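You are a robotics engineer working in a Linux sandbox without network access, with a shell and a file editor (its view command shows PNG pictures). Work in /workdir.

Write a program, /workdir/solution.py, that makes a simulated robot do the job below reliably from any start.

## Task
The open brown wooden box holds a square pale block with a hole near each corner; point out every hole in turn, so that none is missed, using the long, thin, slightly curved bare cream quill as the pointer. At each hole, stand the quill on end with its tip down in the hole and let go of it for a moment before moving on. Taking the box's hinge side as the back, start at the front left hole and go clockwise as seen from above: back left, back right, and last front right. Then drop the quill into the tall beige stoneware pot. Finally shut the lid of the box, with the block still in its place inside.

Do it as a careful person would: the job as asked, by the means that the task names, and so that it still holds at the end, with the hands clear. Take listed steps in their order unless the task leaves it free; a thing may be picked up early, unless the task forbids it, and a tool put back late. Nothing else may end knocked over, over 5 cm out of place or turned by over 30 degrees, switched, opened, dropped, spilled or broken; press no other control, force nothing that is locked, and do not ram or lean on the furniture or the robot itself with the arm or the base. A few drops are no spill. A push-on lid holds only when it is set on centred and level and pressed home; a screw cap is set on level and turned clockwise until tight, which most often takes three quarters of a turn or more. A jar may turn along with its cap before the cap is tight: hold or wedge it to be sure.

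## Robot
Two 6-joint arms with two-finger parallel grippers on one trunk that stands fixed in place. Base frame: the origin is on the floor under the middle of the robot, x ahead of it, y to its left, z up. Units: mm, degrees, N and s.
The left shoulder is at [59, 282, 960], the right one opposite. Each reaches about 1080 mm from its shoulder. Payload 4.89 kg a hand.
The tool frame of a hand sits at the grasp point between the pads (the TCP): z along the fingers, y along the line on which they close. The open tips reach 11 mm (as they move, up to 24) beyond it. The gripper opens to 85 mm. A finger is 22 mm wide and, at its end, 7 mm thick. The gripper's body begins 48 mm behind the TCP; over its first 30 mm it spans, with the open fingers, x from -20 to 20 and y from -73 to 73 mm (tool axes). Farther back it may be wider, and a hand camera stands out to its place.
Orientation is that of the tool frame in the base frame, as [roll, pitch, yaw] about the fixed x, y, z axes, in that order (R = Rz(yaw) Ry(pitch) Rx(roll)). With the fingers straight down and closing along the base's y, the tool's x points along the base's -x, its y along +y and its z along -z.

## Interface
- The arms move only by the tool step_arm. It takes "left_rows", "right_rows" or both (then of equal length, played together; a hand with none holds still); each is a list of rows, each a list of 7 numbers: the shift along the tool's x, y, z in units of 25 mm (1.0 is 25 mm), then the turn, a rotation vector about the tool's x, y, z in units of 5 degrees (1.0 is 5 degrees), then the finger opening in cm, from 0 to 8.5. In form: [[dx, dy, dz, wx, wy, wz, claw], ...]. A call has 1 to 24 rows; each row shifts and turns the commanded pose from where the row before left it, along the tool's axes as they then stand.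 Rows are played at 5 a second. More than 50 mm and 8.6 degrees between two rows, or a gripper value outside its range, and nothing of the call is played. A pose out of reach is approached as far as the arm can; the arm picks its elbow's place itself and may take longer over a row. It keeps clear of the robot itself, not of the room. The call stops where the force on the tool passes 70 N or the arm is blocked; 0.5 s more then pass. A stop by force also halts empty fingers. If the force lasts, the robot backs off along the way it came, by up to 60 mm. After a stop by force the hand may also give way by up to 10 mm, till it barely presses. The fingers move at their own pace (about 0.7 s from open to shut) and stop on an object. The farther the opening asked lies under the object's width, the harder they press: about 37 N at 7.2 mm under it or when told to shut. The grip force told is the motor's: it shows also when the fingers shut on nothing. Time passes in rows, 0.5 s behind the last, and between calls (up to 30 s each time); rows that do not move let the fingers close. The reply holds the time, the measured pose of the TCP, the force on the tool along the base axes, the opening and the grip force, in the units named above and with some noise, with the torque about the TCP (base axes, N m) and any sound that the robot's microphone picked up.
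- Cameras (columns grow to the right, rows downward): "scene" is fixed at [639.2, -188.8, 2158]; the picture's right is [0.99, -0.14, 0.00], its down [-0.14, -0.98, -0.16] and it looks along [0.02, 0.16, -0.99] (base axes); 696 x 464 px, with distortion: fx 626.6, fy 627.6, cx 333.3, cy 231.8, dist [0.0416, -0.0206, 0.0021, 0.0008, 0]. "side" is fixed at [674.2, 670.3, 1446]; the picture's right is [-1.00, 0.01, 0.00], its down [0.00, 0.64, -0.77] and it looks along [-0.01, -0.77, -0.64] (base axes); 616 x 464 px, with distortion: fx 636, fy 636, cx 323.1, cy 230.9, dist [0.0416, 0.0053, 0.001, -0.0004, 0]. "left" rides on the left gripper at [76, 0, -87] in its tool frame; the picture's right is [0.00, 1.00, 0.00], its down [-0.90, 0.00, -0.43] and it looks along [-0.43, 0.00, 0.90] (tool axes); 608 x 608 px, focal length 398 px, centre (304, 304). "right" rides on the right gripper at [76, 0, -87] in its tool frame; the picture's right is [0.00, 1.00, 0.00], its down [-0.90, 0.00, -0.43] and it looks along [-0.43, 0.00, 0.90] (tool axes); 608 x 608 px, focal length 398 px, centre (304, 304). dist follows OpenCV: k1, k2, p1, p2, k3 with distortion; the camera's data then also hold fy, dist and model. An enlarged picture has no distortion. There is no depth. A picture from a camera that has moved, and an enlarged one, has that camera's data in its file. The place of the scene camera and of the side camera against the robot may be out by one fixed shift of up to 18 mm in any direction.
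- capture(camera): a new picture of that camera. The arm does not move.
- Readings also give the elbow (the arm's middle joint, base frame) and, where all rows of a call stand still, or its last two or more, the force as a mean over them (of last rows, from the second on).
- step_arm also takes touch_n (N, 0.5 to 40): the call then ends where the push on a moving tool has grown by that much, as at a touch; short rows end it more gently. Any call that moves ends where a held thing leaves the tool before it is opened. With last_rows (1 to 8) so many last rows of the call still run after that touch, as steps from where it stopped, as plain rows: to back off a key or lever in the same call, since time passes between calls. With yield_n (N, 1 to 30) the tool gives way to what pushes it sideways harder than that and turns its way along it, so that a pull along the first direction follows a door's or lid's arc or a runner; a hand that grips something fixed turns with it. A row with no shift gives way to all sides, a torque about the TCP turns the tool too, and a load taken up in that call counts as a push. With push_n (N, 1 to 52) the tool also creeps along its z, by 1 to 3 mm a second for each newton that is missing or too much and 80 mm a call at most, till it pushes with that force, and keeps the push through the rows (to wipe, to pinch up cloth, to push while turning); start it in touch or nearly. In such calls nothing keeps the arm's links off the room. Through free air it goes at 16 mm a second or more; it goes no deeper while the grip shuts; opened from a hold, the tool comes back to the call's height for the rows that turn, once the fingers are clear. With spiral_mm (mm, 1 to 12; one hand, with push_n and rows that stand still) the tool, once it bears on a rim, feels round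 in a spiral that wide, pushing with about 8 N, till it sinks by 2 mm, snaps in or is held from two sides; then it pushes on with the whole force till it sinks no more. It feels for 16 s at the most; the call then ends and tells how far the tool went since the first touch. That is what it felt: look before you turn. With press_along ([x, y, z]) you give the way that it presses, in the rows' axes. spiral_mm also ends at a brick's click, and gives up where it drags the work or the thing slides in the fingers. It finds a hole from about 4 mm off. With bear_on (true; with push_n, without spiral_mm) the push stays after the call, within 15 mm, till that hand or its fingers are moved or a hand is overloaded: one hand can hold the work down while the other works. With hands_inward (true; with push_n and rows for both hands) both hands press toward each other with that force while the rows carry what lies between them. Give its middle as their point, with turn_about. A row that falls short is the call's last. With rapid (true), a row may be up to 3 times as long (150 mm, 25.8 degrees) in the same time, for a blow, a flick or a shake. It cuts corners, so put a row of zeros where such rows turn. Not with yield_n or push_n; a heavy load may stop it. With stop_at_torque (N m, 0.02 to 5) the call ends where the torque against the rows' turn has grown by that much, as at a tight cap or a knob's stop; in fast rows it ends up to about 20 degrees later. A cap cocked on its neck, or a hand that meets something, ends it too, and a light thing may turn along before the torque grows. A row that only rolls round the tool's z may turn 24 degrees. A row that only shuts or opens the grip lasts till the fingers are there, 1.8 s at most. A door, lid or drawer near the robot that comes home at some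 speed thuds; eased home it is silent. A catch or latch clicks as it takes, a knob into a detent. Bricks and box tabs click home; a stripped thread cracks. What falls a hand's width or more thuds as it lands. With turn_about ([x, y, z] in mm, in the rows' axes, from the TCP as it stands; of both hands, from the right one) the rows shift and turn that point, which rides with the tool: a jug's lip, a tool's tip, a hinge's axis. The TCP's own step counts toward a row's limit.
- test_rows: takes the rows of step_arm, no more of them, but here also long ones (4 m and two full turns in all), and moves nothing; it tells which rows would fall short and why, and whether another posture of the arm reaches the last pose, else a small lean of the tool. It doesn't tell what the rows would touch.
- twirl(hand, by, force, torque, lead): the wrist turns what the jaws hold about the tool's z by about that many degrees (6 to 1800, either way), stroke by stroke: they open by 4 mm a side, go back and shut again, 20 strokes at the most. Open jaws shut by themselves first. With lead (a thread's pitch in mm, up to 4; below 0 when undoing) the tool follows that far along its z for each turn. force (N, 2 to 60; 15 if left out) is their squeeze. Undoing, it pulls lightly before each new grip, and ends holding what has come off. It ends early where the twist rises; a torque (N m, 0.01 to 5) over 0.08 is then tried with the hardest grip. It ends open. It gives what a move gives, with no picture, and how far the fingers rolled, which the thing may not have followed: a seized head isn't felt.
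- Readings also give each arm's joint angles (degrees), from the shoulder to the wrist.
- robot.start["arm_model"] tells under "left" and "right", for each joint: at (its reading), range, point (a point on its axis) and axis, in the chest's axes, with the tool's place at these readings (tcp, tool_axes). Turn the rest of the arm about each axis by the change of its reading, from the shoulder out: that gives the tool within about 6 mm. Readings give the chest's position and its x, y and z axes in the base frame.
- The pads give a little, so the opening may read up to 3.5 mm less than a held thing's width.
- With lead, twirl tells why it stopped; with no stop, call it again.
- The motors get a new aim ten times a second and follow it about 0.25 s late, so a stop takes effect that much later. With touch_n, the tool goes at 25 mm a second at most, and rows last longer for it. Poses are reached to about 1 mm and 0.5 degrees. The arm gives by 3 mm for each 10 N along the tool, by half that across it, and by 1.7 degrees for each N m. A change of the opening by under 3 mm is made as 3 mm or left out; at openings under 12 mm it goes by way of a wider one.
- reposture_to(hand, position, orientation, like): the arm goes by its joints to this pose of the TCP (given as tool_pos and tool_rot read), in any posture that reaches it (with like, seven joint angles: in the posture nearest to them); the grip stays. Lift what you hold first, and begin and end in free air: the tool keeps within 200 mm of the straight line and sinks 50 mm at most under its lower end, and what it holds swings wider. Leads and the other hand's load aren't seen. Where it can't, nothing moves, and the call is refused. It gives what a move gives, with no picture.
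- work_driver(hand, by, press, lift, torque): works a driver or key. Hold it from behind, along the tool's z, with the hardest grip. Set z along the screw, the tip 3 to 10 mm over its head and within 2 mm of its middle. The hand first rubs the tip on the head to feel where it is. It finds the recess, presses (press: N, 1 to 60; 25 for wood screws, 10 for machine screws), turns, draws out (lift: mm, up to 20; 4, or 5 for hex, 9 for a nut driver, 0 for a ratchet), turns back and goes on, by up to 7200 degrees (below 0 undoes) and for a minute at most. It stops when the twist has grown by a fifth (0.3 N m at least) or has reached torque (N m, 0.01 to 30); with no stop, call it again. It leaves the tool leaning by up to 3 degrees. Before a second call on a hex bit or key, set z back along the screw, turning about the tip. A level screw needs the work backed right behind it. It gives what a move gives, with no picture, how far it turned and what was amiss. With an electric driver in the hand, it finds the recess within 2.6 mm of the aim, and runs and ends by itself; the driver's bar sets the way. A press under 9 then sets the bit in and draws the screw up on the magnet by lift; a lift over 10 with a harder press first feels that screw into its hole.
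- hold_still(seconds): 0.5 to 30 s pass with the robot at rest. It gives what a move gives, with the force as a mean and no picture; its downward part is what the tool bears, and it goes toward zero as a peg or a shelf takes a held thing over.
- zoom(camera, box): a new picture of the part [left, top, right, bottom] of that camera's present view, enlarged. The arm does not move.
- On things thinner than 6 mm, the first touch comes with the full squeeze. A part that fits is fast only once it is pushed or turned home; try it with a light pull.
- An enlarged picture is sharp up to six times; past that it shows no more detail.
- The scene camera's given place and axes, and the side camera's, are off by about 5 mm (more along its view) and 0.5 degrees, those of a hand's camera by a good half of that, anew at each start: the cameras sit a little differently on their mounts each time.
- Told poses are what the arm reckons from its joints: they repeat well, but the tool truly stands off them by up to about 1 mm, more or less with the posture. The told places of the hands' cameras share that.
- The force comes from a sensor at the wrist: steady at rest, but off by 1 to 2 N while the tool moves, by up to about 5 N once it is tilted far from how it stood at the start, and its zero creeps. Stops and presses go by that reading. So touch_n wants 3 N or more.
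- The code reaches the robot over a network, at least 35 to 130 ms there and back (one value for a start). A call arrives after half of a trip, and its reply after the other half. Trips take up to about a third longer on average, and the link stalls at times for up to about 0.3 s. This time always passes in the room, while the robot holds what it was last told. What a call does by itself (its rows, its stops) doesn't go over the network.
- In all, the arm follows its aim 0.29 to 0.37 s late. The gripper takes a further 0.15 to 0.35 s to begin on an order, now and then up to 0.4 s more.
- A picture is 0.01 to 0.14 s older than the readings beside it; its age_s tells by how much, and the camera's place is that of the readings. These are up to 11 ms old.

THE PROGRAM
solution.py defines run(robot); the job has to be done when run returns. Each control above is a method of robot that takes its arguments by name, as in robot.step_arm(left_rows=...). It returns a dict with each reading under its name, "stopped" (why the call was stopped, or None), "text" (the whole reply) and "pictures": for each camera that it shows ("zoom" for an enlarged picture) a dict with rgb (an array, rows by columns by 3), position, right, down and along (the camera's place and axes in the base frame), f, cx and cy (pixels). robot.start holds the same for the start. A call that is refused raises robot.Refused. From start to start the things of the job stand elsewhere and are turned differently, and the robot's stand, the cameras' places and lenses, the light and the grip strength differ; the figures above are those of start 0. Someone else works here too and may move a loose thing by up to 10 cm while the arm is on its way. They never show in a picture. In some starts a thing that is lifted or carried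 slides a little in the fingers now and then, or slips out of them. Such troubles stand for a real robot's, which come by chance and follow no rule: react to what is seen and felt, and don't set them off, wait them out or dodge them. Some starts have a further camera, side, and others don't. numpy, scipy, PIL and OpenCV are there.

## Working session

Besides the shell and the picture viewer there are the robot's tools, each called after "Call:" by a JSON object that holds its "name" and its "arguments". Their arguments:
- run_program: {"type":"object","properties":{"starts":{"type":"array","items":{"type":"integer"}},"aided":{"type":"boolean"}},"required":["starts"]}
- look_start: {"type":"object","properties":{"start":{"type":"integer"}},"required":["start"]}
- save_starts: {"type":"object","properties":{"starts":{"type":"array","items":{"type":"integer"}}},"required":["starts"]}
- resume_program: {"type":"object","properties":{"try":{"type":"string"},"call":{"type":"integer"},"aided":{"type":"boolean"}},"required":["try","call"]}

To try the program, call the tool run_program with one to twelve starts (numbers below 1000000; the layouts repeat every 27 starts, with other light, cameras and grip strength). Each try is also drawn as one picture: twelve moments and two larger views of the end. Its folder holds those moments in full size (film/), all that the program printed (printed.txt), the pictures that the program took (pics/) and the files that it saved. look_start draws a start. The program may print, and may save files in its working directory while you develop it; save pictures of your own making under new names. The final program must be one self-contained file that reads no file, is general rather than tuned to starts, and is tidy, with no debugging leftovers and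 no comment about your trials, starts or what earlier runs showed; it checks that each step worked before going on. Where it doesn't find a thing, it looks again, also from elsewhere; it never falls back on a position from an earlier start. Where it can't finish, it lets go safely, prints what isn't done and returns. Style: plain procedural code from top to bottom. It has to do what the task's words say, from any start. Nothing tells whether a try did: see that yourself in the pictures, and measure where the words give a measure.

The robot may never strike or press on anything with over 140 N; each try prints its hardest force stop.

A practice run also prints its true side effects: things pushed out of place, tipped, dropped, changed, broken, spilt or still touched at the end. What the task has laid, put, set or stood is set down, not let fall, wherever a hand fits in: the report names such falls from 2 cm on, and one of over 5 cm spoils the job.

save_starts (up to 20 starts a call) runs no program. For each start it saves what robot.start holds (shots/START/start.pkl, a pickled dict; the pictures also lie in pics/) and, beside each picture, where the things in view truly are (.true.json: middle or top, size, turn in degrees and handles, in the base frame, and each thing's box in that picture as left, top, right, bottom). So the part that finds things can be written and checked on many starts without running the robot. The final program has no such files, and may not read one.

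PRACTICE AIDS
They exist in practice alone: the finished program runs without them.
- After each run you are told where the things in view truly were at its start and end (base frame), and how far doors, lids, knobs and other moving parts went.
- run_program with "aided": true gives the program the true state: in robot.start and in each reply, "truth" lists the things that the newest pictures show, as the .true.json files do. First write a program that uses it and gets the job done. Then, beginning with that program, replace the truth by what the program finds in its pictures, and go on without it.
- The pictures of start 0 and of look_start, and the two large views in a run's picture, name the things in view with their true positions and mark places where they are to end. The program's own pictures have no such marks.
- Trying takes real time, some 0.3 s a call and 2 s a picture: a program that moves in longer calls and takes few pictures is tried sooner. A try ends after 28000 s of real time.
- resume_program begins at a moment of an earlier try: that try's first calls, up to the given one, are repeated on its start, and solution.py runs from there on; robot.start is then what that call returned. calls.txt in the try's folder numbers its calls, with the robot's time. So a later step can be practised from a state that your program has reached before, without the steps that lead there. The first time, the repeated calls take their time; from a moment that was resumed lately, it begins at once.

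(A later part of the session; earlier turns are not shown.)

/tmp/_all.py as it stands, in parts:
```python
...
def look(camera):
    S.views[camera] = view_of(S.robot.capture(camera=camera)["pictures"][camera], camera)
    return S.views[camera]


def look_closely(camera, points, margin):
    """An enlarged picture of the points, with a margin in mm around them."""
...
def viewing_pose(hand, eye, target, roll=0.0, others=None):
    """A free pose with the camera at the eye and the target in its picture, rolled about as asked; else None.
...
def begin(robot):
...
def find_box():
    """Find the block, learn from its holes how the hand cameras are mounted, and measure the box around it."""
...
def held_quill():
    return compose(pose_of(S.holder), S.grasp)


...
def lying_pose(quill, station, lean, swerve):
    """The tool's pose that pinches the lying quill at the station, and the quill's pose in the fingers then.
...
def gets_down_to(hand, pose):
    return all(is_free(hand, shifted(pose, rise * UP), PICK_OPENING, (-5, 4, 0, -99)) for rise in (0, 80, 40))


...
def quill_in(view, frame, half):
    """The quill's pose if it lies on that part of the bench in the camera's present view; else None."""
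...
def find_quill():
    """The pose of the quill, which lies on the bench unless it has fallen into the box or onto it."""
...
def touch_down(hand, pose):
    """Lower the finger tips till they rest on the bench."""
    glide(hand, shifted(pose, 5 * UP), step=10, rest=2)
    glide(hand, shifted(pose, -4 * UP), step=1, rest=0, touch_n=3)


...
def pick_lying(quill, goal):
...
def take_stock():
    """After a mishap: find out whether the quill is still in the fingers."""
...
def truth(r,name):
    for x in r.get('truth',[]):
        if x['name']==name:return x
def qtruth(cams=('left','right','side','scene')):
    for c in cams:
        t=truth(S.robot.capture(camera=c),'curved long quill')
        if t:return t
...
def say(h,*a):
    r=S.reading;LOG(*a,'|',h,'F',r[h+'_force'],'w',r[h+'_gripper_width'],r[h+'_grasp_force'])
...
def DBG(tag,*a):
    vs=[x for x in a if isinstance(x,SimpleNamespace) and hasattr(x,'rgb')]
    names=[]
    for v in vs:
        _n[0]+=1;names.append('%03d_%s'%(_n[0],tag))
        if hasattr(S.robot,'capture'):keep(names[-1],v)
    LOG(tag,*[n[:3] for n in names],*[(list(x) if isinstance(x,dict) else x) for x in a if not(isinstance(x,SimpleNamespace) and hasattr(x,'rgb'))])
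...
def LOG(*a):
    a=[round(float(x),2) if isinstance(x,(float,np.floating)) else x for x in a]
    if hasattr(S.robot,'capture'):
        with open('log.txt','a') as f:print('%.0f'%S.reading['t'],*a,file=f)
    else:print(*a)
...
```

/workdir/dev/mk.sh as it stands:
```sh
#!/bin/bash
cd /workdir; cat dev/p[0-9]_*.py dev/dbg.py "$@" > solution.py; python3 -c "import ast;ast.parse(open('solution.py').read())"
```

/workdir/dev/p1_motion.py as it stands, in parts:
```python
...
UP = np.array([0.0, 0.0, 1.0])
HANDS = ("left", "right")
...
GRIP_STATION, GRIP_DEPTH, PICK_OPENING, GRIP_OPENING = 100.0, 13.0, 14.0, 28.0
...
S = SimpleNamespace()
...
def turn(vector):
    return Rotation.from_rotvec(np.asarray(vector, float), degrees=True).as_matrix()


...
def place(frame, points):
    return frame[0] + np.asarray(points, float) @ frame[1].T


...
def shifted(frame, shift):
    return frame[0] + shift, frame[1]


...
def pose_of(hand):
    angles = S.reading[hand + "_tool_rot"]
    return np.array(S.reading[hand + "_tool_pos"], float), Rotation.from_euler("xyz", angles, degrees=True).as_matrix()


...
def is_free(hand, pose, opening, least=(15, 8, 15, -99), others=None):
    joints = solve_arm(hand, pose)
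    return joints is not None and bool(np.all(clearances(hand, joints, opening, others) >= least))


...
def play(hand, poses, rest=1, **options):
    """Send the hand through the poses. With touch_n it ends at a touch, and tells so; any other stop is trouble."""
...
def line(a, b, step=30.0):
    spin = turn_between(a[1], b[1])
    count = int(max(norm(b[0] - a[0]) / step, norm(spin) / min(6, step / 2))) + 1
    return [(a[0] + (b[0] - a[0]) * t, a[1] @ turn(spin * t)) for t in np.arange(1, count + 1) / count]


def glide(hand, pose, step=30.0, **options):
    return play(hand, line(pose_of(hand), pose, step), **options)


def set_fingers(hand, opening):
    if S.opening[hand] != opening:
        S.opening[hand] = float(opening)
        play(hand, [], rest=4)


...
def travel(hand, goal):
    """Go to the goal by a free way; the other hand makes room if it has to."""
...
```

```bash
cd /workdir; cat dev/p6_holes.py dev/p7_end.py dev/dbg.py dev/sum.sh dev/off.py; cat /tmp/v.py
```

```text
# ---------------------------------------------------------------- pointing out the holes

def both_views(hand, points, margin):
    """The points as the working hand and the watching one see them; the block's place is corrected on the way."""
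    own = look_closely(hand, points, margin)
    watch = look_closely(OTHER[hand], np.vstack([points, place(S.block, 1.2 * HOLES)]), margin)
    if not follow_block(watch):
        check_box(OTHER[hand])
    return own, watch


def measure_grasp(hand, spread, with_tip):
    """See with both cameras how the quill sits in the fingers. Its tip shows well only above the box."""
    tool, guess = pose_of(hand), held_quill()
    stations = np.arange(QUILL_LENGTH)
    station = stations[norm(place(S.grasp, quill_line(stations)) - [0, 0, GRIP_DEPTH + 5]).argmin()]
    known = ties(station, place(tool, place(S.grasp, quill_line(station)) * [1, 0, 1]), [6, 2, 6], tool[1])
    views = both_views(hand, place(guess, quill_line([0, station])), 8 + spread[0])
    quill, traces = measure_quill(views, guess, spread, known, (with_tip, False))
    grasp = compose(inverse(tool), quill)
    DBG('grasp', *views, 'moved', grasp[0] - S.grasp[0], 'pinch', place(grasp, quill_line(station)), [(float(t.seen), float(t.open), list(t.ends)) for t in traces])
    if any(t.seen < min(30, 0.5 * t.open) for t in traces):
        raise Trouble("the quill isn't seen in the fingers")
    S.grasp = grasp


def lift_out(hand):
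    """Raise the quill's tip above the box's rim."""
    rise = S.block[0][2] + HOVER - held_quill()[0][2]
    if rise > 5:
        glide(hand, raised(hand, pose_of(hand), rise), step=15)


def insert(hand, number):
    """Bring the quill's tip down to the bottom of the hole, feeling to either side if it lands on the edge."""
    def over(height, aside=0.0):
        return upright_pose(S.grasp, place(S.block, HOLES[number] + [0, S.bias[hand] + aside, height]), heading)

    heading = hole_heading(hand, S.grasp, number)
    way = line(pose_of(hand), over(SKIM), 8)
    in_box = norm((held_quill()[0] - S.block[0])[:2]) < 45
    from_above = S.doubtful or not in_box or not all(is_free(hand, pose, S.opening[hand], (15, 1, 0, -99)) for pose in way)
    S.doubtful, asides = True, [0, 1.6, -1.6, 0, 3.0, -3.0]
    for _ in range(8):
        if from_above:
            lift_out(hand)
            check_box(OTHER[hand])
            travel(hand, over(HOVER))
            measure_grasp(hand, (25, 4, 8, 20), True)
            way = line(pose_of(hand), over(55), 15) + line(over(55), over(SKIM), 8)
        play(hand, way, rest=2)
        measure_grasp(hand, (10, 2, 4, 0), False)
        glide(hand, over(SKIM - 2, asides[0]), step=2)
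        touched = glide(hand, over(-HOLE_DEPTH - 7, asides[0]), step=1.3, rest=0, touch_n=3.5)
        depth = S.block[0][2] - held_quill()[0][2]
        say(hand, 'in', number, asides[0], held_quill()[0] - place(S.block, HOLES[number]))
        if touched and abs(depth - HOLE_DEPTH) < 4.5:
            S.bias[hand], S.doubtful = np.clip(S.bias[hand] + asides[0], -2.5, 2.5), False
            return
        way, on_edge = line(pose_of(hand), shifted(pose_of(hand), (SKIM + depth) * UP), 4), abs(depth) < 2.5
        asides = asides[on_edge:]
        from_above = not on_edge or len(asides) == 3
        if not asides:
            break
    raise Trouble("the tip doesn't go into the hole")


def let_go(hand, number):
    """Lean the quill a little, as it will by itself in the wide hole, then open the fingers and draw them back."""
    hole, tool = place(S.block, HOLES[number]), pose_of(hand)
    lean, pivot = turn(6 * unit(np.cross(tool[1][:, 2], UP))), hole - 7 * UP
    play(hand, line(tool, (pivot + lean @ (tool[0] - pivot) + UP, lean @ tool[1]), 3))
    S.holder, S.standing, S.hole, S.worker = None, held_quill(), number, hand
    set_fingers(hand, GRIP_OPENING + 8)
    tool = pose_of(hand)
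    glide(hand, shifted(tool, -45 * unit(tool[1][:, 2] - 0.3 * UP)), step=10, rest=8)


def measure_standing(hand):
    """See with both cameras how the quill stands in its hole."""
    hole = place(S.block, HOLES[S.hole])
    guess = hole - HOLE_DEPTH * UP, axes(UP, S.standing[1][:, 1])[:, [2, 0, 1]]
    views = both_views(hand, place(guess, quill_line([10, QUILL_LENGTH])), 30)
    hole = place(S.block, HOLES[S.hole])
    seated = ties(0, hole - HOLE_DEPTH * UP, [1.2, 1.2, 0.6]) + ties(HOLE_DEPTH, hole, [0.8, 0.8, 1])
    quill, traces = measure_quill(views, guess, (3, 6, 30, 4), seated)
    DBG('stand', *views, quill[0] - hole, quill[1][:, 0], [(float(t.seen), float(t.open), list(t.ends)) for t in traces])
    astray = norm(place(quill, quill_line(HOLE_DEPTH)) - hole) > 4 or quill[1][2, 0] < 0.92
    if astray or any(t.seen < min(30, 0.5 * t.open) for t in traces):
        S.standing, S.lost = None, hole
        raise Trouble("the quill doesn't stand in the hole")
    S.standing, S.unsure = quill, False


def draw_out(goal):
    """Take the standing quill, with a hand that can bring it to the goal, and lift it out of the box."""
    grips = list(standing_grips(S.standing, (S.worker, OTHER[S.worker])))
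    if not grips:
        raise Trouble("no hand can get at the standing quill")
    hand, pose, grasp = next((grip for grip in grips if suits(grip[0], grip[2], goal)), grips[0])
    set_fingers(hand, GRIP_OPENING)
    travel(hand, shifted(pose, -40 * pose[1][:, 2]))
    if hand != S.worker or S.unsure:
        S.worker, before = hand, S.standing
        post_watcher(OTHER[hand])
        measure_standing(hand)
        pose = shifted(pose, place(S.standing, quill_line(GRIP_STATION)) - place(before, quill_line(GRIP_STATION)))
    S.unsure = True
    glide(hand, pose, step=8, rest=2)
    pinch(hand, compose(inverse(pose), S.standing), -45 * pose[1][:, 2])
    out = shifted(pose, 22 * tangent(held_quill(), 10))
    upright = upright_pose(S.grasp, place(S.block, HOLES[S.hole]) + SKIM * UP, heading_of(pose[1][:, 2]))
    play(hand, line(pose_of(hand), out, 3) + line(out, upright, 6))


def fetch(goal):
    """Get the quill into a hand that can take it to the goal; tells which hand."""
    if S.standing is not None:
        draw_out(goal)
    for _ in range(4):
        if S.holder is None:
            pick_up(goal)
        if suits(S.holder, S.grasp, goal):
            return S.holder
        lay_down(goal)
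    raise Trouble("no grip on the quill will do")


def point_out(number):
    hand = fetch(number)
    insert(hand, number)
    let_go(hand, number)
    measure_standing(hand)


# ---------------------------------------------------------------- the pot

def watch_pot(hand):
    """See with this hand's camera where the pot now stands; tells whether it is still where it was."""
    before, pose = S.pot, pot_watching_pose(hand)
    if pose is not None:
        set_fingers(hand, 85)
        travel(hand, pose)
    if not follow_pot(look(hand)) or norm(S.pot - before) > 20:
        find_pot()
    return norm(S.pot - before) < 6


def leans_in_pot(view):
    """How long a piece of the quill the view shows running from the pot's floor up to its wall."""
    tip, seen = S.pot - (POT_HEIGHT - 10) * UP, []
    for x, y in compass(14):
        aside = np.array([x, y, 0]) * (POT_MOUTH - 2)
        quill = tip, axes(S.pot + aside - tip, aside)[:, [2, 0, 1]]
        seen.append(trace(view, quill, (14, 4, 8, 0), False).seen)
    DBG('inpot', view, np.array(seen))
    return max(seen)


def seen_in_pot():
    for hand, offset in itertools.product(sorted(HANDS, key=lambda hand: norm(pose_of(hand)[0] - S.pot)), ((-25, 0), (0, 25))):
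        pose = viewing_pose(hand, S.pot + [*offset, 240], S.pot)
        if pose is not None:
            set_fingers(hand, 85)
            travel(hand, pose)
            if leans_in_pot(look_closely(hand, S.pot, 50)) > 70:
                return True
    return False


def drop_in_pot():
    """Lower the quill into the pot as far as the hand allows, and let it go."""
    if S.lost is not None and norm((S.lost - S.pot)[:2]) < 100 and seen_in_pot():
        return
    hand = fetch("pot")
    lift_out(hand)
    watch_pot(OTHER[hand])
    for _ in range(3):
        entry = pot_entry(hand, S.grasp)
        if entry is None:
            raise Trouble("the hand can't get at the pot")
        heading, tip = entry
        travel(hand, upright_pose(S.grasp, S.pot + 35 * UP, heading))
        if watch_pot(OTHER[hand]):
            break
    tip[:2] = S.pot[:2]
    above, inside = upright_pose(S.grasp, S.pot + 25 * UP, heading), upright_pose(S.grasp, tip, heading)
    glide(hand, above, step=10)
    glide(hand, inside, step=5, touch_n=3.5)
    say(hand, 'pot', held_quill()[0] - tip, tip)
    if held_quill()[0][2] > tip[2] + 40:
        glide(hand, above, step=10)
        lay_down(None)
        raise Trouble("the quill doesn't go into the pot")
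    S.holder, S.lost = None, tip
    set_fingers(hand, PICK_OPENING)
    play(hand, [], rest=3)
    glide(hand, shifted(pose_of(hand), 50 * UP - 20 * pose_of(hand)[1][:, 2]), step=10)
    if not seen_in_pot():
        raise Trouble("the quill isn't seen in the pot")


# ---------------------------------------------------------------- the lid

def knob_pose(angle, lean, gap=0.0):
    """The tool's pose with the knob between the finger tips. The hand turns with the lid as far as the bench allows."""
    orientation = S.box[1] @ turn([0, 180 - min(90 - angle + lean, 70), 0])
    return place(lid_frame(angle), KNOB + [0, 0, gap + 0.15 * abs(lean)]) - 14 * orientation[:, 2], orientation


def behind_lid(lean):
    """The poses just above the lid's edge and beside its knob, both well behind its face."""
    beside = knob_pose(S.lid, lean, 8)
    return shifted(beside, -36 * lid_frame(S.lid)[1][:, 0]), beside


def lid_is_shut(hand):
    views = [look(hand), look(OTHER[hand])]
    return measure_box(views, range(0, 31, 3))[1] > 0.12 and S.lid < 3.5 and all(len(sight_holes(view, 12)) < 2 for view in views)


def shut_lid():
    """Take the lid by its knob and lead it down."""
    hands = sorted(HANDS, key=lambda hand: norm(S.arms[hand].base - S.box[0]))
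    if S.lid < 45:
        if lid_is_shut(hands[0]):
            return
        measure_box([look(hand) for hand in HANDS], range(0, 106, 3))
    check_box(hands[1])
    if norm(local(S.box, S.block[0])[:2]) > 25:
        raise Trouble("the block isn't in its place")
    choices = [(hand, lean) for hand in hands for lean in range(-4, 25, 2)
               if all(solve_arm(hand, shifted(pose, 6 * S.box[1][:, 0])) is not None for pose in behind_lid(lean))]
    if not choices:
        raise Trouble("no hand can get at the lid's knob")
    hand, lean = choices[0]
    set_fingers(hand, 30)
    travel(hand, behind_lid(lean)[0])
    post_watcher(OTHER[hand])
    if measure_box([look(hand), look(OTHER[hand])], S.lid + np.arange(-12, 13, 3))[1] < 0.5:
        raise Trouble("the lid isn't where it was")
    above, beside = behind_lid(lean)
    glide(hand, above, step=8)
    if glide(hand, beside, step=3, touch_n=4):
        glide(hand, above, step=8)
        raise Trouble("the fingers touch the lid's edge")
    start = S.lid - 2
    glide(hand, knob_pose(start, lean), step=3, rest=2)
    set_fingers(hand, 10)
    say(hand, 'knob', lean)
    try:
        if S.reading[hand + "_gripper_width"] < 10.8 or S.reading[hand + "_grasp_force"] < 6:
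            raise Trouble("the fingers missed the knob")
        S.lid = 0.0
        play(hand, [knob_pose(angle, lean) for angle in np.arange(start - 3, 12, -3)])
        say(hand, 'low')
        play(hand, [knob_pose(angle, lean) for angle in np.arange(12, -4, -1)], rest=0, touch_n=5)
        say(hand, 'down', pose_of(hand)[0] - knob_pose(0, lean)[0])
    finally:
        set_fingers(hand, 30)
        glide(hand, shifted(pose_of(hand), 45 * unit(0.8 * UP - pose_of(hand)[1][:, 2])), step=10)
    pose = viewing_pose(hand, place(S.box, [-170, 0, 260]), place(S.box, [0, 0, 60]))
    travel(hand, pose or S.home[hand])
    if not lid_is_shut(hand):
        raise Trouble("the lid isn't seen to be shut")


# ---------------------------------------------------------------- the job

def take_stock():
    """After a mishap: find out whether the quill is still in the fingers."""
    hand, S.holder = S.holder, None
    if hand is not None:
        play(hand, [], rest=3)
        if holds(hand):
            S.holder = hand
        else:
            S.lost, S.doubtful = compose(pose_of(hand), S.grasp)[0], True
            set_fingers(hand, PICK_OPENING)
            glide(hand, raised(hand, pose_of(hand), 70), step=15)


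def attempt(step, *arguments):
    for tries_left in range(3, -1, -1):
        try:
            return step(*arguments)
        except Trouble as trouble:
            print("Trouble:", trouble)
            TROUBLE(step.__name__, trouble)
            take_stock()
            if not tries_left:
                raise


def run(robot):
    begin(robot)
    steps = [("finding the box", find_box), ("finding the pot", find_pot)]
    steps += [("pointing out the %s hole" % name, point_out, number) for number, name in enumerate(HOLE_NAMES)]
    steps += [("dropping the quill into the pot", drop_in_pot), ("shutting the lid", shut_lid)]
    try:
        while steps:
            attempt(*steps[0][1:])
            DBG('done', steps[0][0], S.reading['t'])
            steps.pop(0)
        print("Done.")
    except (Trouble, robot.Refused) as trouble:
        print("Not done (%s): %s." % (trouble, ", ".join(step[0] for step in steps)))
    for hand in HANDS:
        travel(hand, S.home[hand])


# ---- development helpers
import pickle
np.set_printoptions(precision=2,suppress=True,linewidth=200)
def keep(name,v):
    cv2.imwrite(name+'.png',v.rgb[:,:,::-1]);pickle.dump(dict(view=vars(v),reading={k:x for k,x in S.reading.items() if k not in('pictures','arm_model','text')},mount=S.mount,opening=S.opening),open(name+'.pkl','wb'));return v
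def truth(r,name):
    for x in r.get('truth',[]):
        if x['name']==name:return x
def qtruth(cams=('left','right','side','scene')):
    for c in cams:
        t=truth(S.robot.capture(camera=c),'curved long quill')
        if t:return t
def qframe(t):
    R=turn([0,0,t['yaw']]);R=R@turn([0,0,180])@turn([0,0,0]);x=-R[:,0];R=turn([0,0,t['yaw']])@turn([180,0,0])
    return np.array(t['centre'])-R@[60,1.5,0],R
def aided_world(r):
    h=np.array(truth(r,'first jig hole')['top'])+[19,-19,0]
    S.box=(np.array([h[0],h[1],760.]),np.eye(3));S.block=(np.array([h[0],h[1],783.]),np.eye(3))
    S.pot=np.array([*truth(r,'stoneware feather pot')['centre'][:2],885.])
def say(h,*a):
    r=S.reading;LOG(*a,'|',h,'F',r[h+'_force'],'w',r[h+'_gripper_width'],r[h+'_grasp_force'])
def tool(az,th,roll=0): return turn([0,0,az])@turn([0,180-th,0])@turn([0,0,roll])
_n=[0]
def DBG(tag,*a):
    vs=[x for x in a if isinstance(x,SimpleNamespace) and hasattr(x,'rgb')]
    names=[]
    for v in vs:
        _n[0]+=1;names.append('%03d_%s'%(_n[0],tag))
        if hasattr(S.robot,'capture'):keep(names[-1],v)
    LOG(tag,*[n[:3] for n in names],*[(list(x) if isinstance(x,dict) else x) for x in a if not(isinstance(x,SimpleNamespace) and hasattr(x,'rgb'))])
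def keep(name,v):
    st={k:x for k,x in vars(S).items() if k not in('robot','reading','views','sightings','arms')}
    cv2.imwrite(name+'.png',v.rgb[:,:,::-1]);pickle.dump(dict(view=vars(v),reading={k:x for k,x in S.reading.items() if k not in('pictures','arm_model','text')},state=st),open(name+'.pkl','wb'));return v
def overlay(v,Q=None,tr=None):
    im=(255*(v.rgb[:,:,::-1]/255.)**.7).astype(np.uint8).copy()
    if Q is not None:
        s=np.arange(0,121,4.);P=place(Q,quill_line(s));n=unit(np.cross(Q[1][:,0],P-lens_frame(v)[0]))*np.interp(s,QUILL_X,QUILL_RADIUS)[:,None]
        for u in project(v,np.vstack([P+n,P-n])):cv2.circle(im,tuple(np.round(u*8).astype(int).clip(-9999,9999)),7,(255,255,0),-1,cv2.LINE_AA,3)
    if tr is not None:
        for m in tr.marks:cv2.circle(im,tuple(np.round(project(v,m[1])*8).astype(int)),8 if 0<m[0]<120 else 20,(0,0,255),-1,cv2.LINE_AA,3)
    return im
RAW=[]

def LOG(*a):
    a=[round(float(x),2) if isinstance(x,(float,np.floating)) else x for x in a]
    if hasattr(S.robot,'capture'):
        with open('log.txt','a') as f:print('%.0f'%S.reading['t'],*a,file=f)
    else:print(*a)
def TROUBLE(step,t):
    LOG('TROUBLE',step,t)
    if hasattr(S.robot,'capture'):
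        for c in S.views:
            if c!='scene':DBG('trouble',view_of(S.robot.capture(camera=c)['pictures'][c],c))
        q=qtruth();LOG('TRUTH',q and (q['centre'],q['yaw'],q['tilt']))
#!/bin/bash
# usage: sum.sh runprefix [pattern]
P=${2:-'in|TROUBLE|TRUTH|LOST|STOP|fgrip|reached|laid|noblock|knob|down'}
for d in $(ls -d /workdir/runs/$1_start* | sort -V); do echo "== ${d##*/} $(tail -1 $d/printed.txt | cut -c1-80)"; grep -E "^[0-9]+ ($P) " $d/log.txt | sed 's/| left F/|L/;s/| right F/|R/' | python3 -c "
import sys,re
o=[]
for l in sys.stdin:
    l=l.strip();m=re.match(r'(\d+) in (\d) (\S+) \[\s*\S+\s+\S+\s+([-\d.]+)',l)
    if m:o.append(f'h{m[2]}'+('' if m[3]=='0' else '('+m[3]+')')+f':{float(m[4]):.0f}')
    else:o.append('\n   '+re.sub(r' +',' ',l)[:${3:-130}]+'\n  ')
print('  ',re.sub(r'\n\s*\n','\n',' '.join(o)).rstrip())"; done
import sys;sys.path.insert(0,"/workdir/dev")
import glob,os,json
_src=''.join(open(f).read() for f in sorted(glob.glob('/workdir/dev/p[0-9]_*.py')))+open('/workdir/dev/dbg.py').read()
open('/tmp/_all.py','w').write(_src)
exec(compile(_src,'/tmp/_all.py','exec'))
def load_start(s):
    d=pickle.load(open(f'/workdir/shots/{s}/start.pkl','rb'))
    T={}
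    for f in glob.glob(f'/workdir/shots/{s}/pics/*.true.json'):
        for t in json.load(open(f))['things']: T[t['name']]=t
    d['truth']=list(T.values());begin(SimpleNamespace(start=d));return d
def load(f):
    d=pickle.load(open(f+'.pkl','rb'))
    if 'view' not in d: return view_of(d,'left')
    S.reading=d['reading'];vars(S).update(d.get('state',{}));return SimpleNamespace(**d['view'])
from mont import mont
exec(open('/workdir/dev/off.py').read())
fs=sys.argv[4:];ims=[]
for f in fs:
    r,n=f.split(':');g=glob.glob(f'/workdir/runs/{r}/{int(n):03d}_*.png')[0];ims.append(g)
mont(ims,cols=int(sys.argv[1]),size=int(sys.argv[2]),gain=float(sys.argv[3]))
```

```bash
cd /workdir; dev/sum.sh 017; for s in 3 5 8 10; do echo == $s; grep -nE "^[0-9]+ (box|knob|low|down|TROUBLE|trouble) " runs/017_start$s/log.txt | tail -12 | cut -c1-200; done
```

```text
== 017_start0 Not done (the quill isn't found): pointing out the front left hole, pointing out
   
   135 LOST left stopped in row 8 (left hand): the held thing left the tool; the commanded pose is now the measured one [-282.27 139.
   135 TROUBLE point_out the quill has left the fingers
   135 TRUTH ([549.0, 340.0, 2.0], 146.0, 0)
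   218 TROUBLE point_out the quill isn't found
   218 TRUTH ([549.0, 340.0, 2.0], 146.0, 0)
   301 LOST right stopped in row 10 (right hand): the held thing left the tool; the commanded pose is now the measured one [-18.09 19
   301 TROUBLE point_out the quill has left the fingers
   301 TRUTH ([549.0, 340.0, 2.0], 146.0, 0)
   395 TROUBLE point_out the quill isn't found
   395 TRUTH ([549.0, 340.0, 2.0], 146.0, 0)
== 017_start3 Not done (the block with the holes isn't found): shutting the lid.
   
   143 LOST left stopped in row 18 (left hand): the held thing left the tool; the commanded pose is now the measured one [-77.72 59.6
   143 TROUBLE point_out the quill has left the fingers
   143 TRUTH ([745.0, 542.0, 762.0], 82.0, 0)
   h0:-12 h1:-12 h2:-12 h3:-12 
   416 knob -4 |L [-0.4, -0.4, -0.3] w 11.6 19.0
   427 down [ 0.78 -0.04 -0.09] |L [-0.4, 1.4, 2.6] w 11.6 18.8
   439 TROUBLE shut_lid the lid isn't seen to be shut
   439 TRUTH ([788.0, -303.0, 823.0], 127.0, 99)
   449 noblock 089
   502 TROUBLE shut_lid the block with the holes isn't found
   502 TRUTH ([788.0, -303.0, 823.0], 127.0, 99)
   514 noblock 105
   570 TROUBLE shut_lid the block with the holes isn't found
   570 TRUTH ([788.0, -303.0, 823.0], 127.0, 99)
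   581 noblock 117
   637 TROUBLE shut_lid the block with the holes isn't found
   637 TRUTH ([788.0, -303.0, 823.0], 127.0, 99)
== 017_start5 Done.
   h0:-12 h1:-13 h2:-11 h3:-12 
   333 knob -4 |L [1.0, -0.1, 0.5] w 11.9 16.0
   344 down [ 0.71 -0.29 -0.13] |L [1.9, 1.9, 2.2] w 11.6 19.4
   352 TROUBLE shut_lid the lid isn't seen to be shut
   352 TRUTH ([760.0, -85.0, 823.0], -173.0, 106)
   352 noblock 057
   413 TROUBLE shut_lid the block with the holes isn't found
   413 TRUTH ([760.0, -85.0, 823.0], -173.0, 106)
== 017_start7 TypeError: slice indices must be integers or None or have an __index__ method
   
   140 LOST left stopped in row 6 (left hand): the held thing left the tool; the commanded pose is now the measured one [ -82.24 -336
   140 TROUBLE point_out the quill has left the fingers
   140 TRUTH ([702.0, -179.0, 762.0], -136.0, 0)
   181 LOST left stopped in row 7 (left hand): the held thing left the tool; the commanded pose is now the measured one [ -81.37 -338
   181 TROUBLE point_out the quill has left the fingers
   181 TRUTH ([708.0, -183.0, 762.0], -134.0, 0)
   240 LOST left stopped in row 15 (left hand): the held thing left the tool; the commanded pose is now the measured one [-141.12 70.
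   240 TROUBLE point_out the quill has left the fingers
   240 TRUTH ([723.0, 276.0, 763.0], 17.0, 132)
   283 laid [ 0.48 -0.11 2.13] [692.23 275.43 763.68] |L [-0.1, -0.4, 1.0] w 3.5 19.8
   h0:-12 h1:-13 h2:-12 h3:0
== 017_start8 Not done (the block with the holes isn't found): shutting the lid.
   
   140 TROUBLE point_out the quill is no longer where it was seen
   140 TRUTH ([939.0, -83.0, 762.0], 68.0, 0)
   174 laid [ 0.48 0.01 -0.29] [ 910.71 -113.41 761.8 ] |R [0.1, 0.0, 1.3] w 3.9 40.3
   h0:-12 h1:-12 h2:-12 h3:-13 
   449 knob 2 |L [0.6, 0.2, 0.1] w 12.0 18.0
   459 down [-0.59 -0.1 0.38] |L [0.7, -1.0, -0.8] w 11.5 17.9
   468 TROUBLE shut_lid the lid isn't seen to be shut
   468 TRUTH ([849.0, -343.0, 823.0], -150.0, 99)
   468 noblock 090
   526 TROUBLE shut_lid the block with the holes isn't found
   526 TRUTH ([849.0, -343.0, 823.0], -150.0, 99)
   539 noblock 106
   598 TROUBLE shut_lid the block with the holes isn't found
   598 TRUTH ([849.0, -343.0, 823.0], -150.0, 99)
   610 noblock 122
   669 TROUBLE shut_lid the block with the holes isn't found
   669 TRUTH ([849.0, -343.0, 823.0], -150.0, 99)
== 017_start10 Done.
   h0:-12 h1:-12 h2:-12 h3:-12 
   334 knob 6 |L [-0.3, 0.2, -0.1] w 11.5 18.1
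   345 down [-0.22 0.29 -0.3 ] |L [1.1, -0.3, 2.9] w 11.5 17.3
== 017_start15 Not done (the fingers missed the knob): shutting the lid.
   
   133 laid [0.16 0.41 0.17] [711.29 139.81 762.05] |L [0.0, 0.4, 0.7] w 4.5 17.9
   h0:-12 h1:-12 h2:-11 h3:-12 
   352 knob 6 |L [0.3, -0.2, 0.3] w 11.5 2.9
   357 TROUBLE shut_lid the fingers missed the knob
   357 TRUTH ([771.0, -59.0, 823.0], 135.0, 104)
   367 knob 8 |L [0.0, -0.9, 0.8] w 11.5 4.5
   371 TROUBLE shut_lid the fingers missed the knob
   371 TRUTH ([771.0, -59.0, 823.0], 135.0, 104)
   386 knob 6 |L [0.7, 0.6, -0.2] w 11.5 4.7
   390 TROUBLE shut_lid the fingers missed the knob
   390 TRUTH ([771.0, -59.0, 823.0], 135.0, 104)
   401 knob 4 |L [0.0, 0.4, -0.4] w 11.5 2.6
   405 TROUBLE shut_lid the fingers missed the knob
   405 TRUTH ([771.0, -59.0, 823.0], 135.0, 104)
== 017_start17 Done.
   h0:-12 h1:-13 h2:-12 h3:-12 
   329 knob -4 |L [-0.4, -0.3, 2.1] w 11.5 17.3
   339 down [0.18 0.07 0.7 ] |L [2.1, -0.7, -2.3] w 11.5 17.4
== 3
113:502 trouble 099
114:502 trouble 100
116:502 box 101 102 [ 1.35 -5.53 -1.8  12.5 ] 0.06
117:502 box 103 104 [-4.85 -3.53  1.8  96.  ] 0.14
127:570 TROUBLE shut_lid the block with the holes isn't found
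128:570 trouble 114
129:570 trouble 115
130:570 trouble 116
141:637 TROUBLE shut_lid the block with the holes isn't found
142:637 trouble 126
143:637 trouble 127
144:637 trouble 128
== 5
55:352 box 048 049 [-2.5  3.1  0.   8.5] 0.2
56:352 TROUBLE shut_lid the lid isn't seen to be shut
57:352 trouble 050
58:352 trouble 051
59:352 trouble 052
61:352 box 053 054 [0.  0.5 0.3 7. ] 0.21
62:352 box 055 056 [-1.85 -6.21 -0.3  24.  ] 0.21
72:413 TROUBLE shut_lid the block with the holes isn't found
73:413 trouble 066
74:413 trouble 067
75:413 trouble 068
77:413 box 069 070 [ 3.85 -3.03  0.    2.  ] 0.13
== 8
115:526 box 102 103 [3.  0.  0.  2.5] 0.11
116:526 box 104 105 [0.5 0.5 0.  1.5] 0.12
126:598 TROUBLE shut_lid the block with the holes isn't found
127:598 trouble 115
128:598 trouble 116
129:598 trouble 117
131:598 box 118 119 [-2.  -3.1  0.6 15.5] 0.1
132:598 box 120 121 [ 1.85 -9.71 -0.3   2.  ] 0.14
142:669 TROUBLE shut_lid the block with the holes isn't found
143:669 trouble 131
144:669 trouble 132
145:669 trouble 133
== 10
8:52 box 008 009 010 011 012 013 [-0.5  0.   0.  93. ] 1.23
51:325 box 046 047 [-0.5  0.   0.  93.5] 1.05
52:334 knob 6 | left F [-0.3, 0.2, -0.1] w 11.5 18.1
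53:341 low | left F [0.9, 0.0, 1.8] w 11.5 17.6
54:345 down [-0.22  0.29 -0.3 ] | left F [1.1, -0.3, 2.9] w 11.5 17.3
55:358 box 048 049 [-1.5 -0.5  0.   2. ] 0.17
```

```bash
cd /workdir; grep -E "^[0-9]+ box " runs/017_start3/log.txt | head -4; grep -E "^[0-9]+ box " runs/017_start8/log.txt | head -4; grep -E "^[0-9]+ box " runs/017_start17/log.txt | head; ls runs/017_start3 | grep box; ls runs/017_start8 | grep box | head -20; cat runs/017_start7/log.txt | sed -n 1,60p | cut -c1-220
```

```text
46 box 008 009 010 011 012 013 [-0.5 -0.5  0.  93. ] 1.18
408 box 078 079 [ 0.  -0.5  0.3 93.5] 1.02
439 box 080 081 [-1.5  3.1 -2.1 10. ] 0.12
439 box 085 086 [ 0.   0.5  0.  10.5] 0.12
44 box 008 009 010 011 012 013 [-1.  0.  0. 93.] 1.19
439 box 079 080 [ 0.5  1.   0.  93.5] 1.12
468 box 081 082 [-5.35 -3.53  0.3  24.5 ] 0.2
468 box 086 087 [1.35 6.71 0.   9.5 ] 0.2
46 box 008 009 010 011 012 013 [-0.5  0.5  0.  93. ] 1.2
319 box 050 051 [-0.5  0.   0.  93.5] 1.1
352 box 052 053 [ 0.  -0.5  0.3  2. ] 0.17
008_box.pkl
008_box.png
009_box.pkl
009_box.png
010_box.pkl
010_box.png
011_box.pkl
011_box.png
012_box.pkl
012_box.png
013_box.pkl
013_box.png
078_box.pkl
078_box.png
079_box.pkl
079_box.png
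080_box.pkl
080_box.png
081_box.pkl
081_box.png
085_box.pkl
085_box.png
086_box.pkl
086_box.png
087_box.pkl
087_box.png
088_box.pkl
088_box.png
101_box.pkl
101_box.png
102_box.pkl
102_box.png
103_box.pkl
103_box.png
104_box.pkl
104_box.png
008_box.pkl
008_box.png
009_box.pkl
009_box.png
010_box.pkl
010_box.png
011_box.pkl
011_box.png
012_box.pkl
012_box.png
013_box.pkl
013_box.png
079_box.pkl
079_box.png
080_box.pkl
080_box.png
081_box.pkl
081_box.png
082_box.pkl
082_box.png
5 over 001
11 cal 002 left [0, 1, 2, 3]
14 cal 003 left [0, 1, 2, 3]
23 cal 004 left [0, 1, 2, 3]
28 cal 005 right [0, 1, 2, 3]
30 cal 006 right [0, 1, 2, 3]
46 cal 007 right [0, 1, 2, 3]
46 box 008 009 010 011 012 013 [-0.5  0.5  0.  93. ] 1.17
60 cal 014 right [1, 2]
64 cal 015 right [0, 1, 2, 3]
73 cal 016 left [1, 2]
78 cal 017 left [0, 1, 2, 3]
80 block [830.25 199.64 782.86] 0.29 [ 1.98  0.18  0.   -0.01 -0.29 -0.16] [-0.5   0.4   1.22 -0.07 -0.14 -0.51]
80 done finding the box 80.3
88 over 018
92 over 019
101 pot 020 [[ 748.91 -331.15  884.66]] [ 750.   -331.04  884.66]
101 done finding the pot 101.0
109 over 021
109 ident 022 [ 916.   -190.    761.56] 132.0 0.0 0.0 [] False
115 over 023
115 ident 024 [ 700.4  -178.82  761.56] -137.5 116.0 116.0 [1.74 0.22] 0.13
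115 grip left (100.0, 20, 0)
128 lying 025 [ 702.5  -176.94  761.57] -137.44 116.0 116.0 [120.0, 0.0]
130 lying 026 [ 702.7  -177.36  761.58] -137.51 116.0 116.0 [120.0, 0.0]
138 pinched | left F [0.2, -0.3, 2.3] w 3.2 18.9
140 LOST left stopped in row 6 (left hand): the held thing left the tool; the commanded pose is now the measured one [ -82.24 -336.86   37.02] [-0.74 -0.67 -0.  ]
140 TROUBLE point_out the quill has left the fingers
140 trouble 027
140 trouble 028
140 trouble 029
140 TRUTH ([702.0, -179.0, 762.0], -136.0, 0)
155 over 030
155 ident 031 [949.4  -25.67 761.56] 74.33 114.0 116.0 [0.06] 0.59
155 ident 032 [942.99 -53.93 761.56] 78.21 92.0 116.0 [0.06] 0.4
155 ident 033 [496.   -15.   761.56] 16.0 0.0 0.0 [] False
158 over 034
158 ident 035 [ 701.67 -179.06  761.56] -138.02 116.0 116.0 [0.72 0.24] 0.12
158 grip left (100.0, 20, 0)
170 lying 036 [ 702.93 -177.9   761.57] -137.96 116.0 116.0 [120.0, 0.0]
172 lying 037 [ 703.22 -177.91  761.58] -138.02 116.0 116.0 [120.0, 0.0]
179 pinched | left F [-0.2, 0.4, 2.1] w 3.2 17.8
181 LOST left stopped in row 7 (left hand): the held thing left the tool; the commanded pose is now the measured one [ -81.37 -338.22   48.06] [-0.74 -0.67 -0.  ]
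181 TROUBLE point_out the quill has left the fingers
181 trouble 038
181 trouble 039
181 trouble 040
181 TRUTH ([708.0, -183.0, 762.0], -134.0, 0)
196 over 041
196 ident 042 [949.17 -23.99 761.55] 74.43 112.5 116.0 [0.03] 0.53
196 ident 043 [940.66 -65.7  761.56] 79.98 79.0 99.0 [] 0.31
196 ident 044 [1034.41  -49.45  761.57] 148.04 69.0 69.5 [0.03] 0.52
196 ident 045 [997.49 -25.53 761.57] 145.56 60.0 113.5 [] 0.69
199 over 046
199 ident 047 [ 707.52 -183.33  761.56] -135.03 116.0 116.0 [0.33 0.12] 0.12
199 grip left (100.0, 20, 0)
210 lying 048 [ 708.57 -181.97  761.57] -135.09 116.0 116.0 [120.0, 0.0]
212 lying 049 [ 708.59 -182.38  761.58] -135.09 116.0 116.0 [120.0, 0.0]
220 pinched | left F [0.8, -0.5, 2.2] w 3.2 18.6
240 LOST left stopped in row 15 (left hand): the held thing left the tool; the commanded pose is now the measured one [-141.12   70.19  123.39] [ 0.35 -0.05  0.93]
```

```bash
cd /workdir; python3 /tmp/v.py 3 420 0.8 017_start3:80 017_start3:81 017_start8:81 017_start8:82 017_start5:48 017_start5:49
```

```text
(no output)
```

View /tmp/m.png

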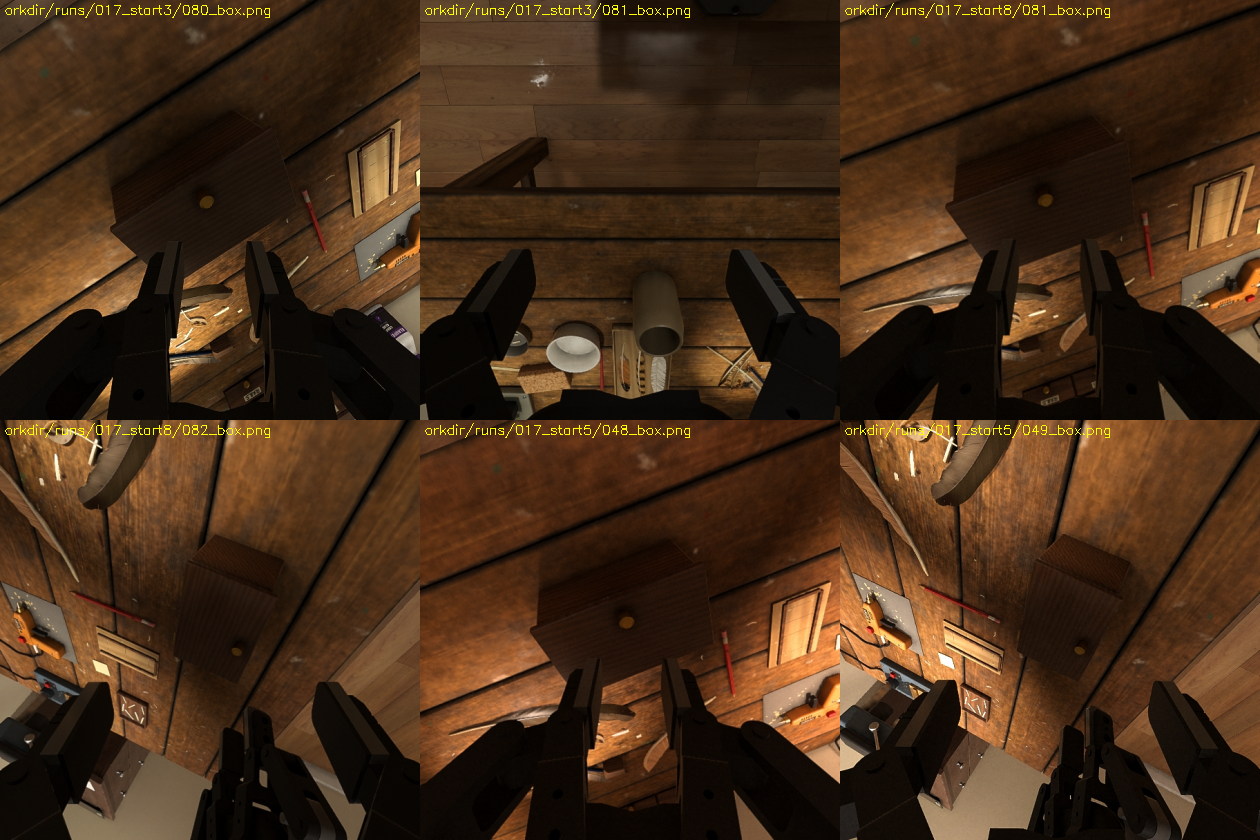

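```bash
cd /workdir; cat /tmp/feas.py; ls runs/017_start3 | grep -v -E '^[0-9]{3}_'; cat runs/017_start3/printed.txt; grep -vE "^[0-9]+ (cal|over|trouble) " runs/017_start0/log.txt | sed -n 1,16p | cut -c1-200; sed -n '/^ *6[0-9] /,/^ *8[0-9] /p' runs/017_start0/calls.txt | cut -c1-160 | head -5
```

```text
exec(open('/workdir/dev/off.py').read())
import time
rng=np.random.default_rng(0)
for s in list(range(27))*3:
    d=load_start(s);T={t['name']:t for t in d['truth']}
    piv=T['chair box lid']['pivot'];c=np.array([piv[0]-47,piv[1],760.])
    S.box=(c,np.eye(3));S.block=(c+23.2*UP,np.eye(3));S.pot=np.array([*T['stoneware feather pot']['centre'][:2],885.])
    Q=qframe(T['curved long quill']);t0=time.time()
    if rng.random()<.7:
      for _ in range(50):
        Q2=shifted(Q,level(rng.uniform(0,360))*rng.uniform(50,100));P=quill_balls(Q2)[:,:3]
        if room_distance(P).min()>8 and P[:,0].min()>c[0]-145:Q=Q2;break
    g=working_grip(Q,0)
    if g: continue
    try:
        h,g=any_grip(Q);p,S.grasp=lying_pose(Q,*g);S.holder=h;S.bench=list(quill_balls(Q)[:,0]);S.reading=dict(S.reading);S.reading[h+'_tool_pos']=p[0]+70*UP;S.reading[h+'_tool_rot']=Rotation.from_matrix(p[1]).as_euler('xyz',degrees=True);t1=time.time()
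        p2=handy_place(h,0);Q2=compose(p2,S.grasp)
        print(s,place(Q,[60,0,0]),h,g,'->',place(Q2,[60,0,0]),round(heading_of(Q2[1][:,0])),round(t1-t0,1),round(time.time()-t1,1))
    except Trouble as e: print(s,e,place(Q,[60,0,0]),room_distance(quill_balls(Q)[:,:3]).min())
calls.txt
film
film.png
log.txt
pics
printed.txt
solution.py
Trouble: the quill has left the fingers
Trouble: the lid isn't seen to be shut
Trouble: the block with the holes isn't found
Trouble: the block with the holes isn't found
Trouble: the block with the holes isn't found
Not done (the block with the holes isn't found): shutting the lid.
51 box 008 009 010 011 012 013 [-0.5  0.   0.  93. ] 1.25
84 block [830.11 149.69 783.33] 0.07 [ 1.34 -0.78 -0.02 -0.12 -0.16 -0.19] [ 4.79 -0.46  3.29  0.3   0.35 -0.17]
84 done finding the box 84.0
104 pot 020 [[ 830.68 -303.82  885.13]] [ 829.46 -303.88  885.13]
104 done finding the pot 104.1
112 ident 022 [713.99 116.76 762.03] -88.09 116.0 116.0 [0.59 0.22] 0.1
112 grip left (100.0, 26, 0)
120 lying 023 [715.46 116.66 762.02] -88.17 116.0 116.0 [120.0, 0.0]
121 lying 024 [715.25 117.12 762.02] -88.14 116.0 116.0 [120.0, 0.0]
129 pinched | left F [0.1, 0.1, 3.2] w 2.7 31.3
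135 LOST left stopped in row 8 (left hand): the held thing left the tool; the commanded pose is now the measured one [-282.27  139.88  165.36] [ 0.67 -0.71  0.24]
135 TROUBLE point_out the quill has left the fingers
135 TRUTH ([549.0, 340.0, 2.0], 146.0, 0)
143 ident 029 [944.26 -87.51 762.02] 74.86 89.5 89.5 [] 0.52
143 ident 030 [1098.56  229.11  762.03] 112.81 82.5 115.5 [] 0.54
143 ident 031 [886.   170.   762.03] 88.0 0.0 0.0 [] False
60 121.3 s zoom
61 122.7 s step_arm
62 124.7 s step_arm
63 125.6 s step_arm
64 127.5 s step_arm
```

```bash
cd /workdir; for d in runs/01[4-7]_start*; do [ -f $d/log.txt ] && echo "${d##*/}: $(grep -E '^[0-9]+ (grip|pinched|LOST|laid) ' $d/log.txt | sed -E 's/^[0-9]+ grip (l|r)[a-z]* /\1/; s/^[0-9]+ pinched.* w ([0-9.]+) ([0-9.]+)/w\1@\2/; s/^[0-9]+ LOST.*/LOST!/; s/^[0-9]+ laid.*/laid/; s/, /,/g' | tr '\n' ' ')"; done; ls runs
```

```text
015_start0: l(100.0,26,0) 
015_start4: r(60,0,0) laid l(100.0,20,0) 
016_start0: l(100.0,26,0) w2.7@31.7 w3.6@33.0 w3.6@32.2 w3.6@32.9 w3.6@32.4 
016_start1: l(100.0,15,6) w2.7@33.9 w4.1@34.9 w4.1@35.8 w4.1@35.5 w4.1@36.0 
016_start2: l(100.0,20,0) w3.1@33.7 w3.6@34.7 w3.6@34.5 w3.6@34.4 w3.6@34.9 
016_start4: r(60,0,0) w4.3@30.7 laid l(100.0,20,0) w2.9@28.4 w3.6@29.5 w3.6@29.7 w3.6@29.7 w3.6@29.5 
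016_start6: r(100.0,20,0) w2.6@28.8 w4.0@30.5 w3.6@30.7 w3.6@30.3 w3.6@30.1 
016_start9: l(60,0,0) w4.5@32.7 laid l(100.0,20,0) l(100.0,20,0) w2.8@30.3 l(100.0,15,0) w3.1@31.1 w3.6@31.5 w3.6@31.6 w3.6@31.3 w3.1@31.8 
017_start0: l(100.0,26,0) w2.7@31.3 LOST! r(100.0,26,-6) w3.2@31.6 LOST! 
017_start10: l(100.0,20,0) w2.9@38.0 w3.6@39.9 w3.6@39.2 w3.6@39.0 w3.6@39.2 
017_start15: l(60,0,0) w4.5@17.7 laid l(100.0,20,0) w2.9@16.2 w3.5@17.2 w3.5@17.2 w3.5@16.9 w3.5@17.1 
017_start17: l(100.0,20,0) w3.2@24.6 w3.5@25.6 w3.5@25.7 w3.5@25.4 w3.5@25.9 
017_start3: l(100.0,20,0) w3.2@18.5 LOST! l(100.0,20,0) w2.7@19.3 w3.6@20.2 w3.6@19.8 w3.6@20.0 w3.6@19.7 
017_start5: l(100.0,15,0) w2.6@27.5 w4.0@28.4 w4.0@29.0 w4.0@28.8 w4.0@28.5 
017_start7: l(100.0,20,0) w3.2@18.9 LOST! l(100.0,20,0) w3.2@17.8 LOST! l(100.0,20,0) w3.2@18.6 LOST! l(60,0,0) w4.1@20.4 laid l(100.0,20,0) w3.2@19.1 w3.2@19.2 w3.2@19.2 w3.2@19.6 
017_start8: r(60,0,0) r(60,12,180) w3.9@40.2 laid l(100.0,26,0) w2.8@38.4 w3.7@39.2 w3.7@39.3 w3.7@39.2 w3.7@39.5 
003_start0
004_start0
005_start0
006_start0
007_start0
008_start0
009_start0
010_start0
011_start0
012_start12
012_start14
012_start17
012_start22
012_start3
012_start8
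013_start0
014_start0
015_start0
015_start4
016_start0
016_start1
016_start2
016_start4
016_start6
016_start9
017_start0
017_start10
017_start15
017_start17
017_start3
017_start5
017_start7
017_start8
```

```bash
cd /workdir; cat > /tmp/x1.py <<'E'

def run(robot):
    begin(robot)
    find_box();S.pot=np.array([*truth(robot.start,'stoneware feather pot')['centre'][:2],885.])
    quill=find_quill()
    leans=[20,0,20,0,10,20,0,10,20,0,20,0]
    for lean in leans:
        try:
            hs=[(h,(100.,lean,0)) for h in HANDS if gets_down_to(h,lying_pose(quill,100.,lean,0)[0])]
            hs=hs or [(h,(100.,lean,180)) for h in HANDS if gets_down_to(h,lying_pose(quill,100.,lean,180)[0])]
            if not hs: LOG('nogrip',lean);continue
            globals()['working_grip']=lambda q,g,s=0:hs[0]
            pick_lying(quill,0)
            h=S.holder;p0=pose_of(h)
            DBG('held',look_closely(h,place(p0,[0,0,20]),22))
            up=shifted(p0,70*UP);way=[]
            for a in (40,25,10):
                far=(up[0],up[1]@turn([0,-a,0]))
                if is_free(h,far,14):break
            way=line(p0,up,28)+line(up,far,28)+line(far,up,28)+line(up,far,28)+line(far,up,28)+line(up,p0,28)
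            play(h,way,rest=20)
            say(h,'carried',lean)
            DBG('held',look_closely(h,place(p0,[0,0,20]),22))
            pose=shifted(p0,-70*UP)
            touch_down(h,pose);quill=held_quill();S.holder=None;set_fingers(h,PICK_OPENING);glide(h,shifted(pose,80*UP),step=15)
        except Trouble as t:
            LOG('TROUBLE',lean,t);take_stock();S.lost=None
            q=qtruth();LOG('TRUTH',q and (q['centre'],q['yaw'],q['tilt']))
            if q is None or abs(q['centre'][2]-762)>2:return
            h=hs[0][0];c=np.array(q['centre'])
            travel(h,viewing_pose(h,c+[-40,0,300],c))
            quill=quill_in(look(h),(c,np.eye(3)),[100,100])
            if quill is None:return
E
dev/mk.sh /tmp/x1.py
```

```text
(no output)
```

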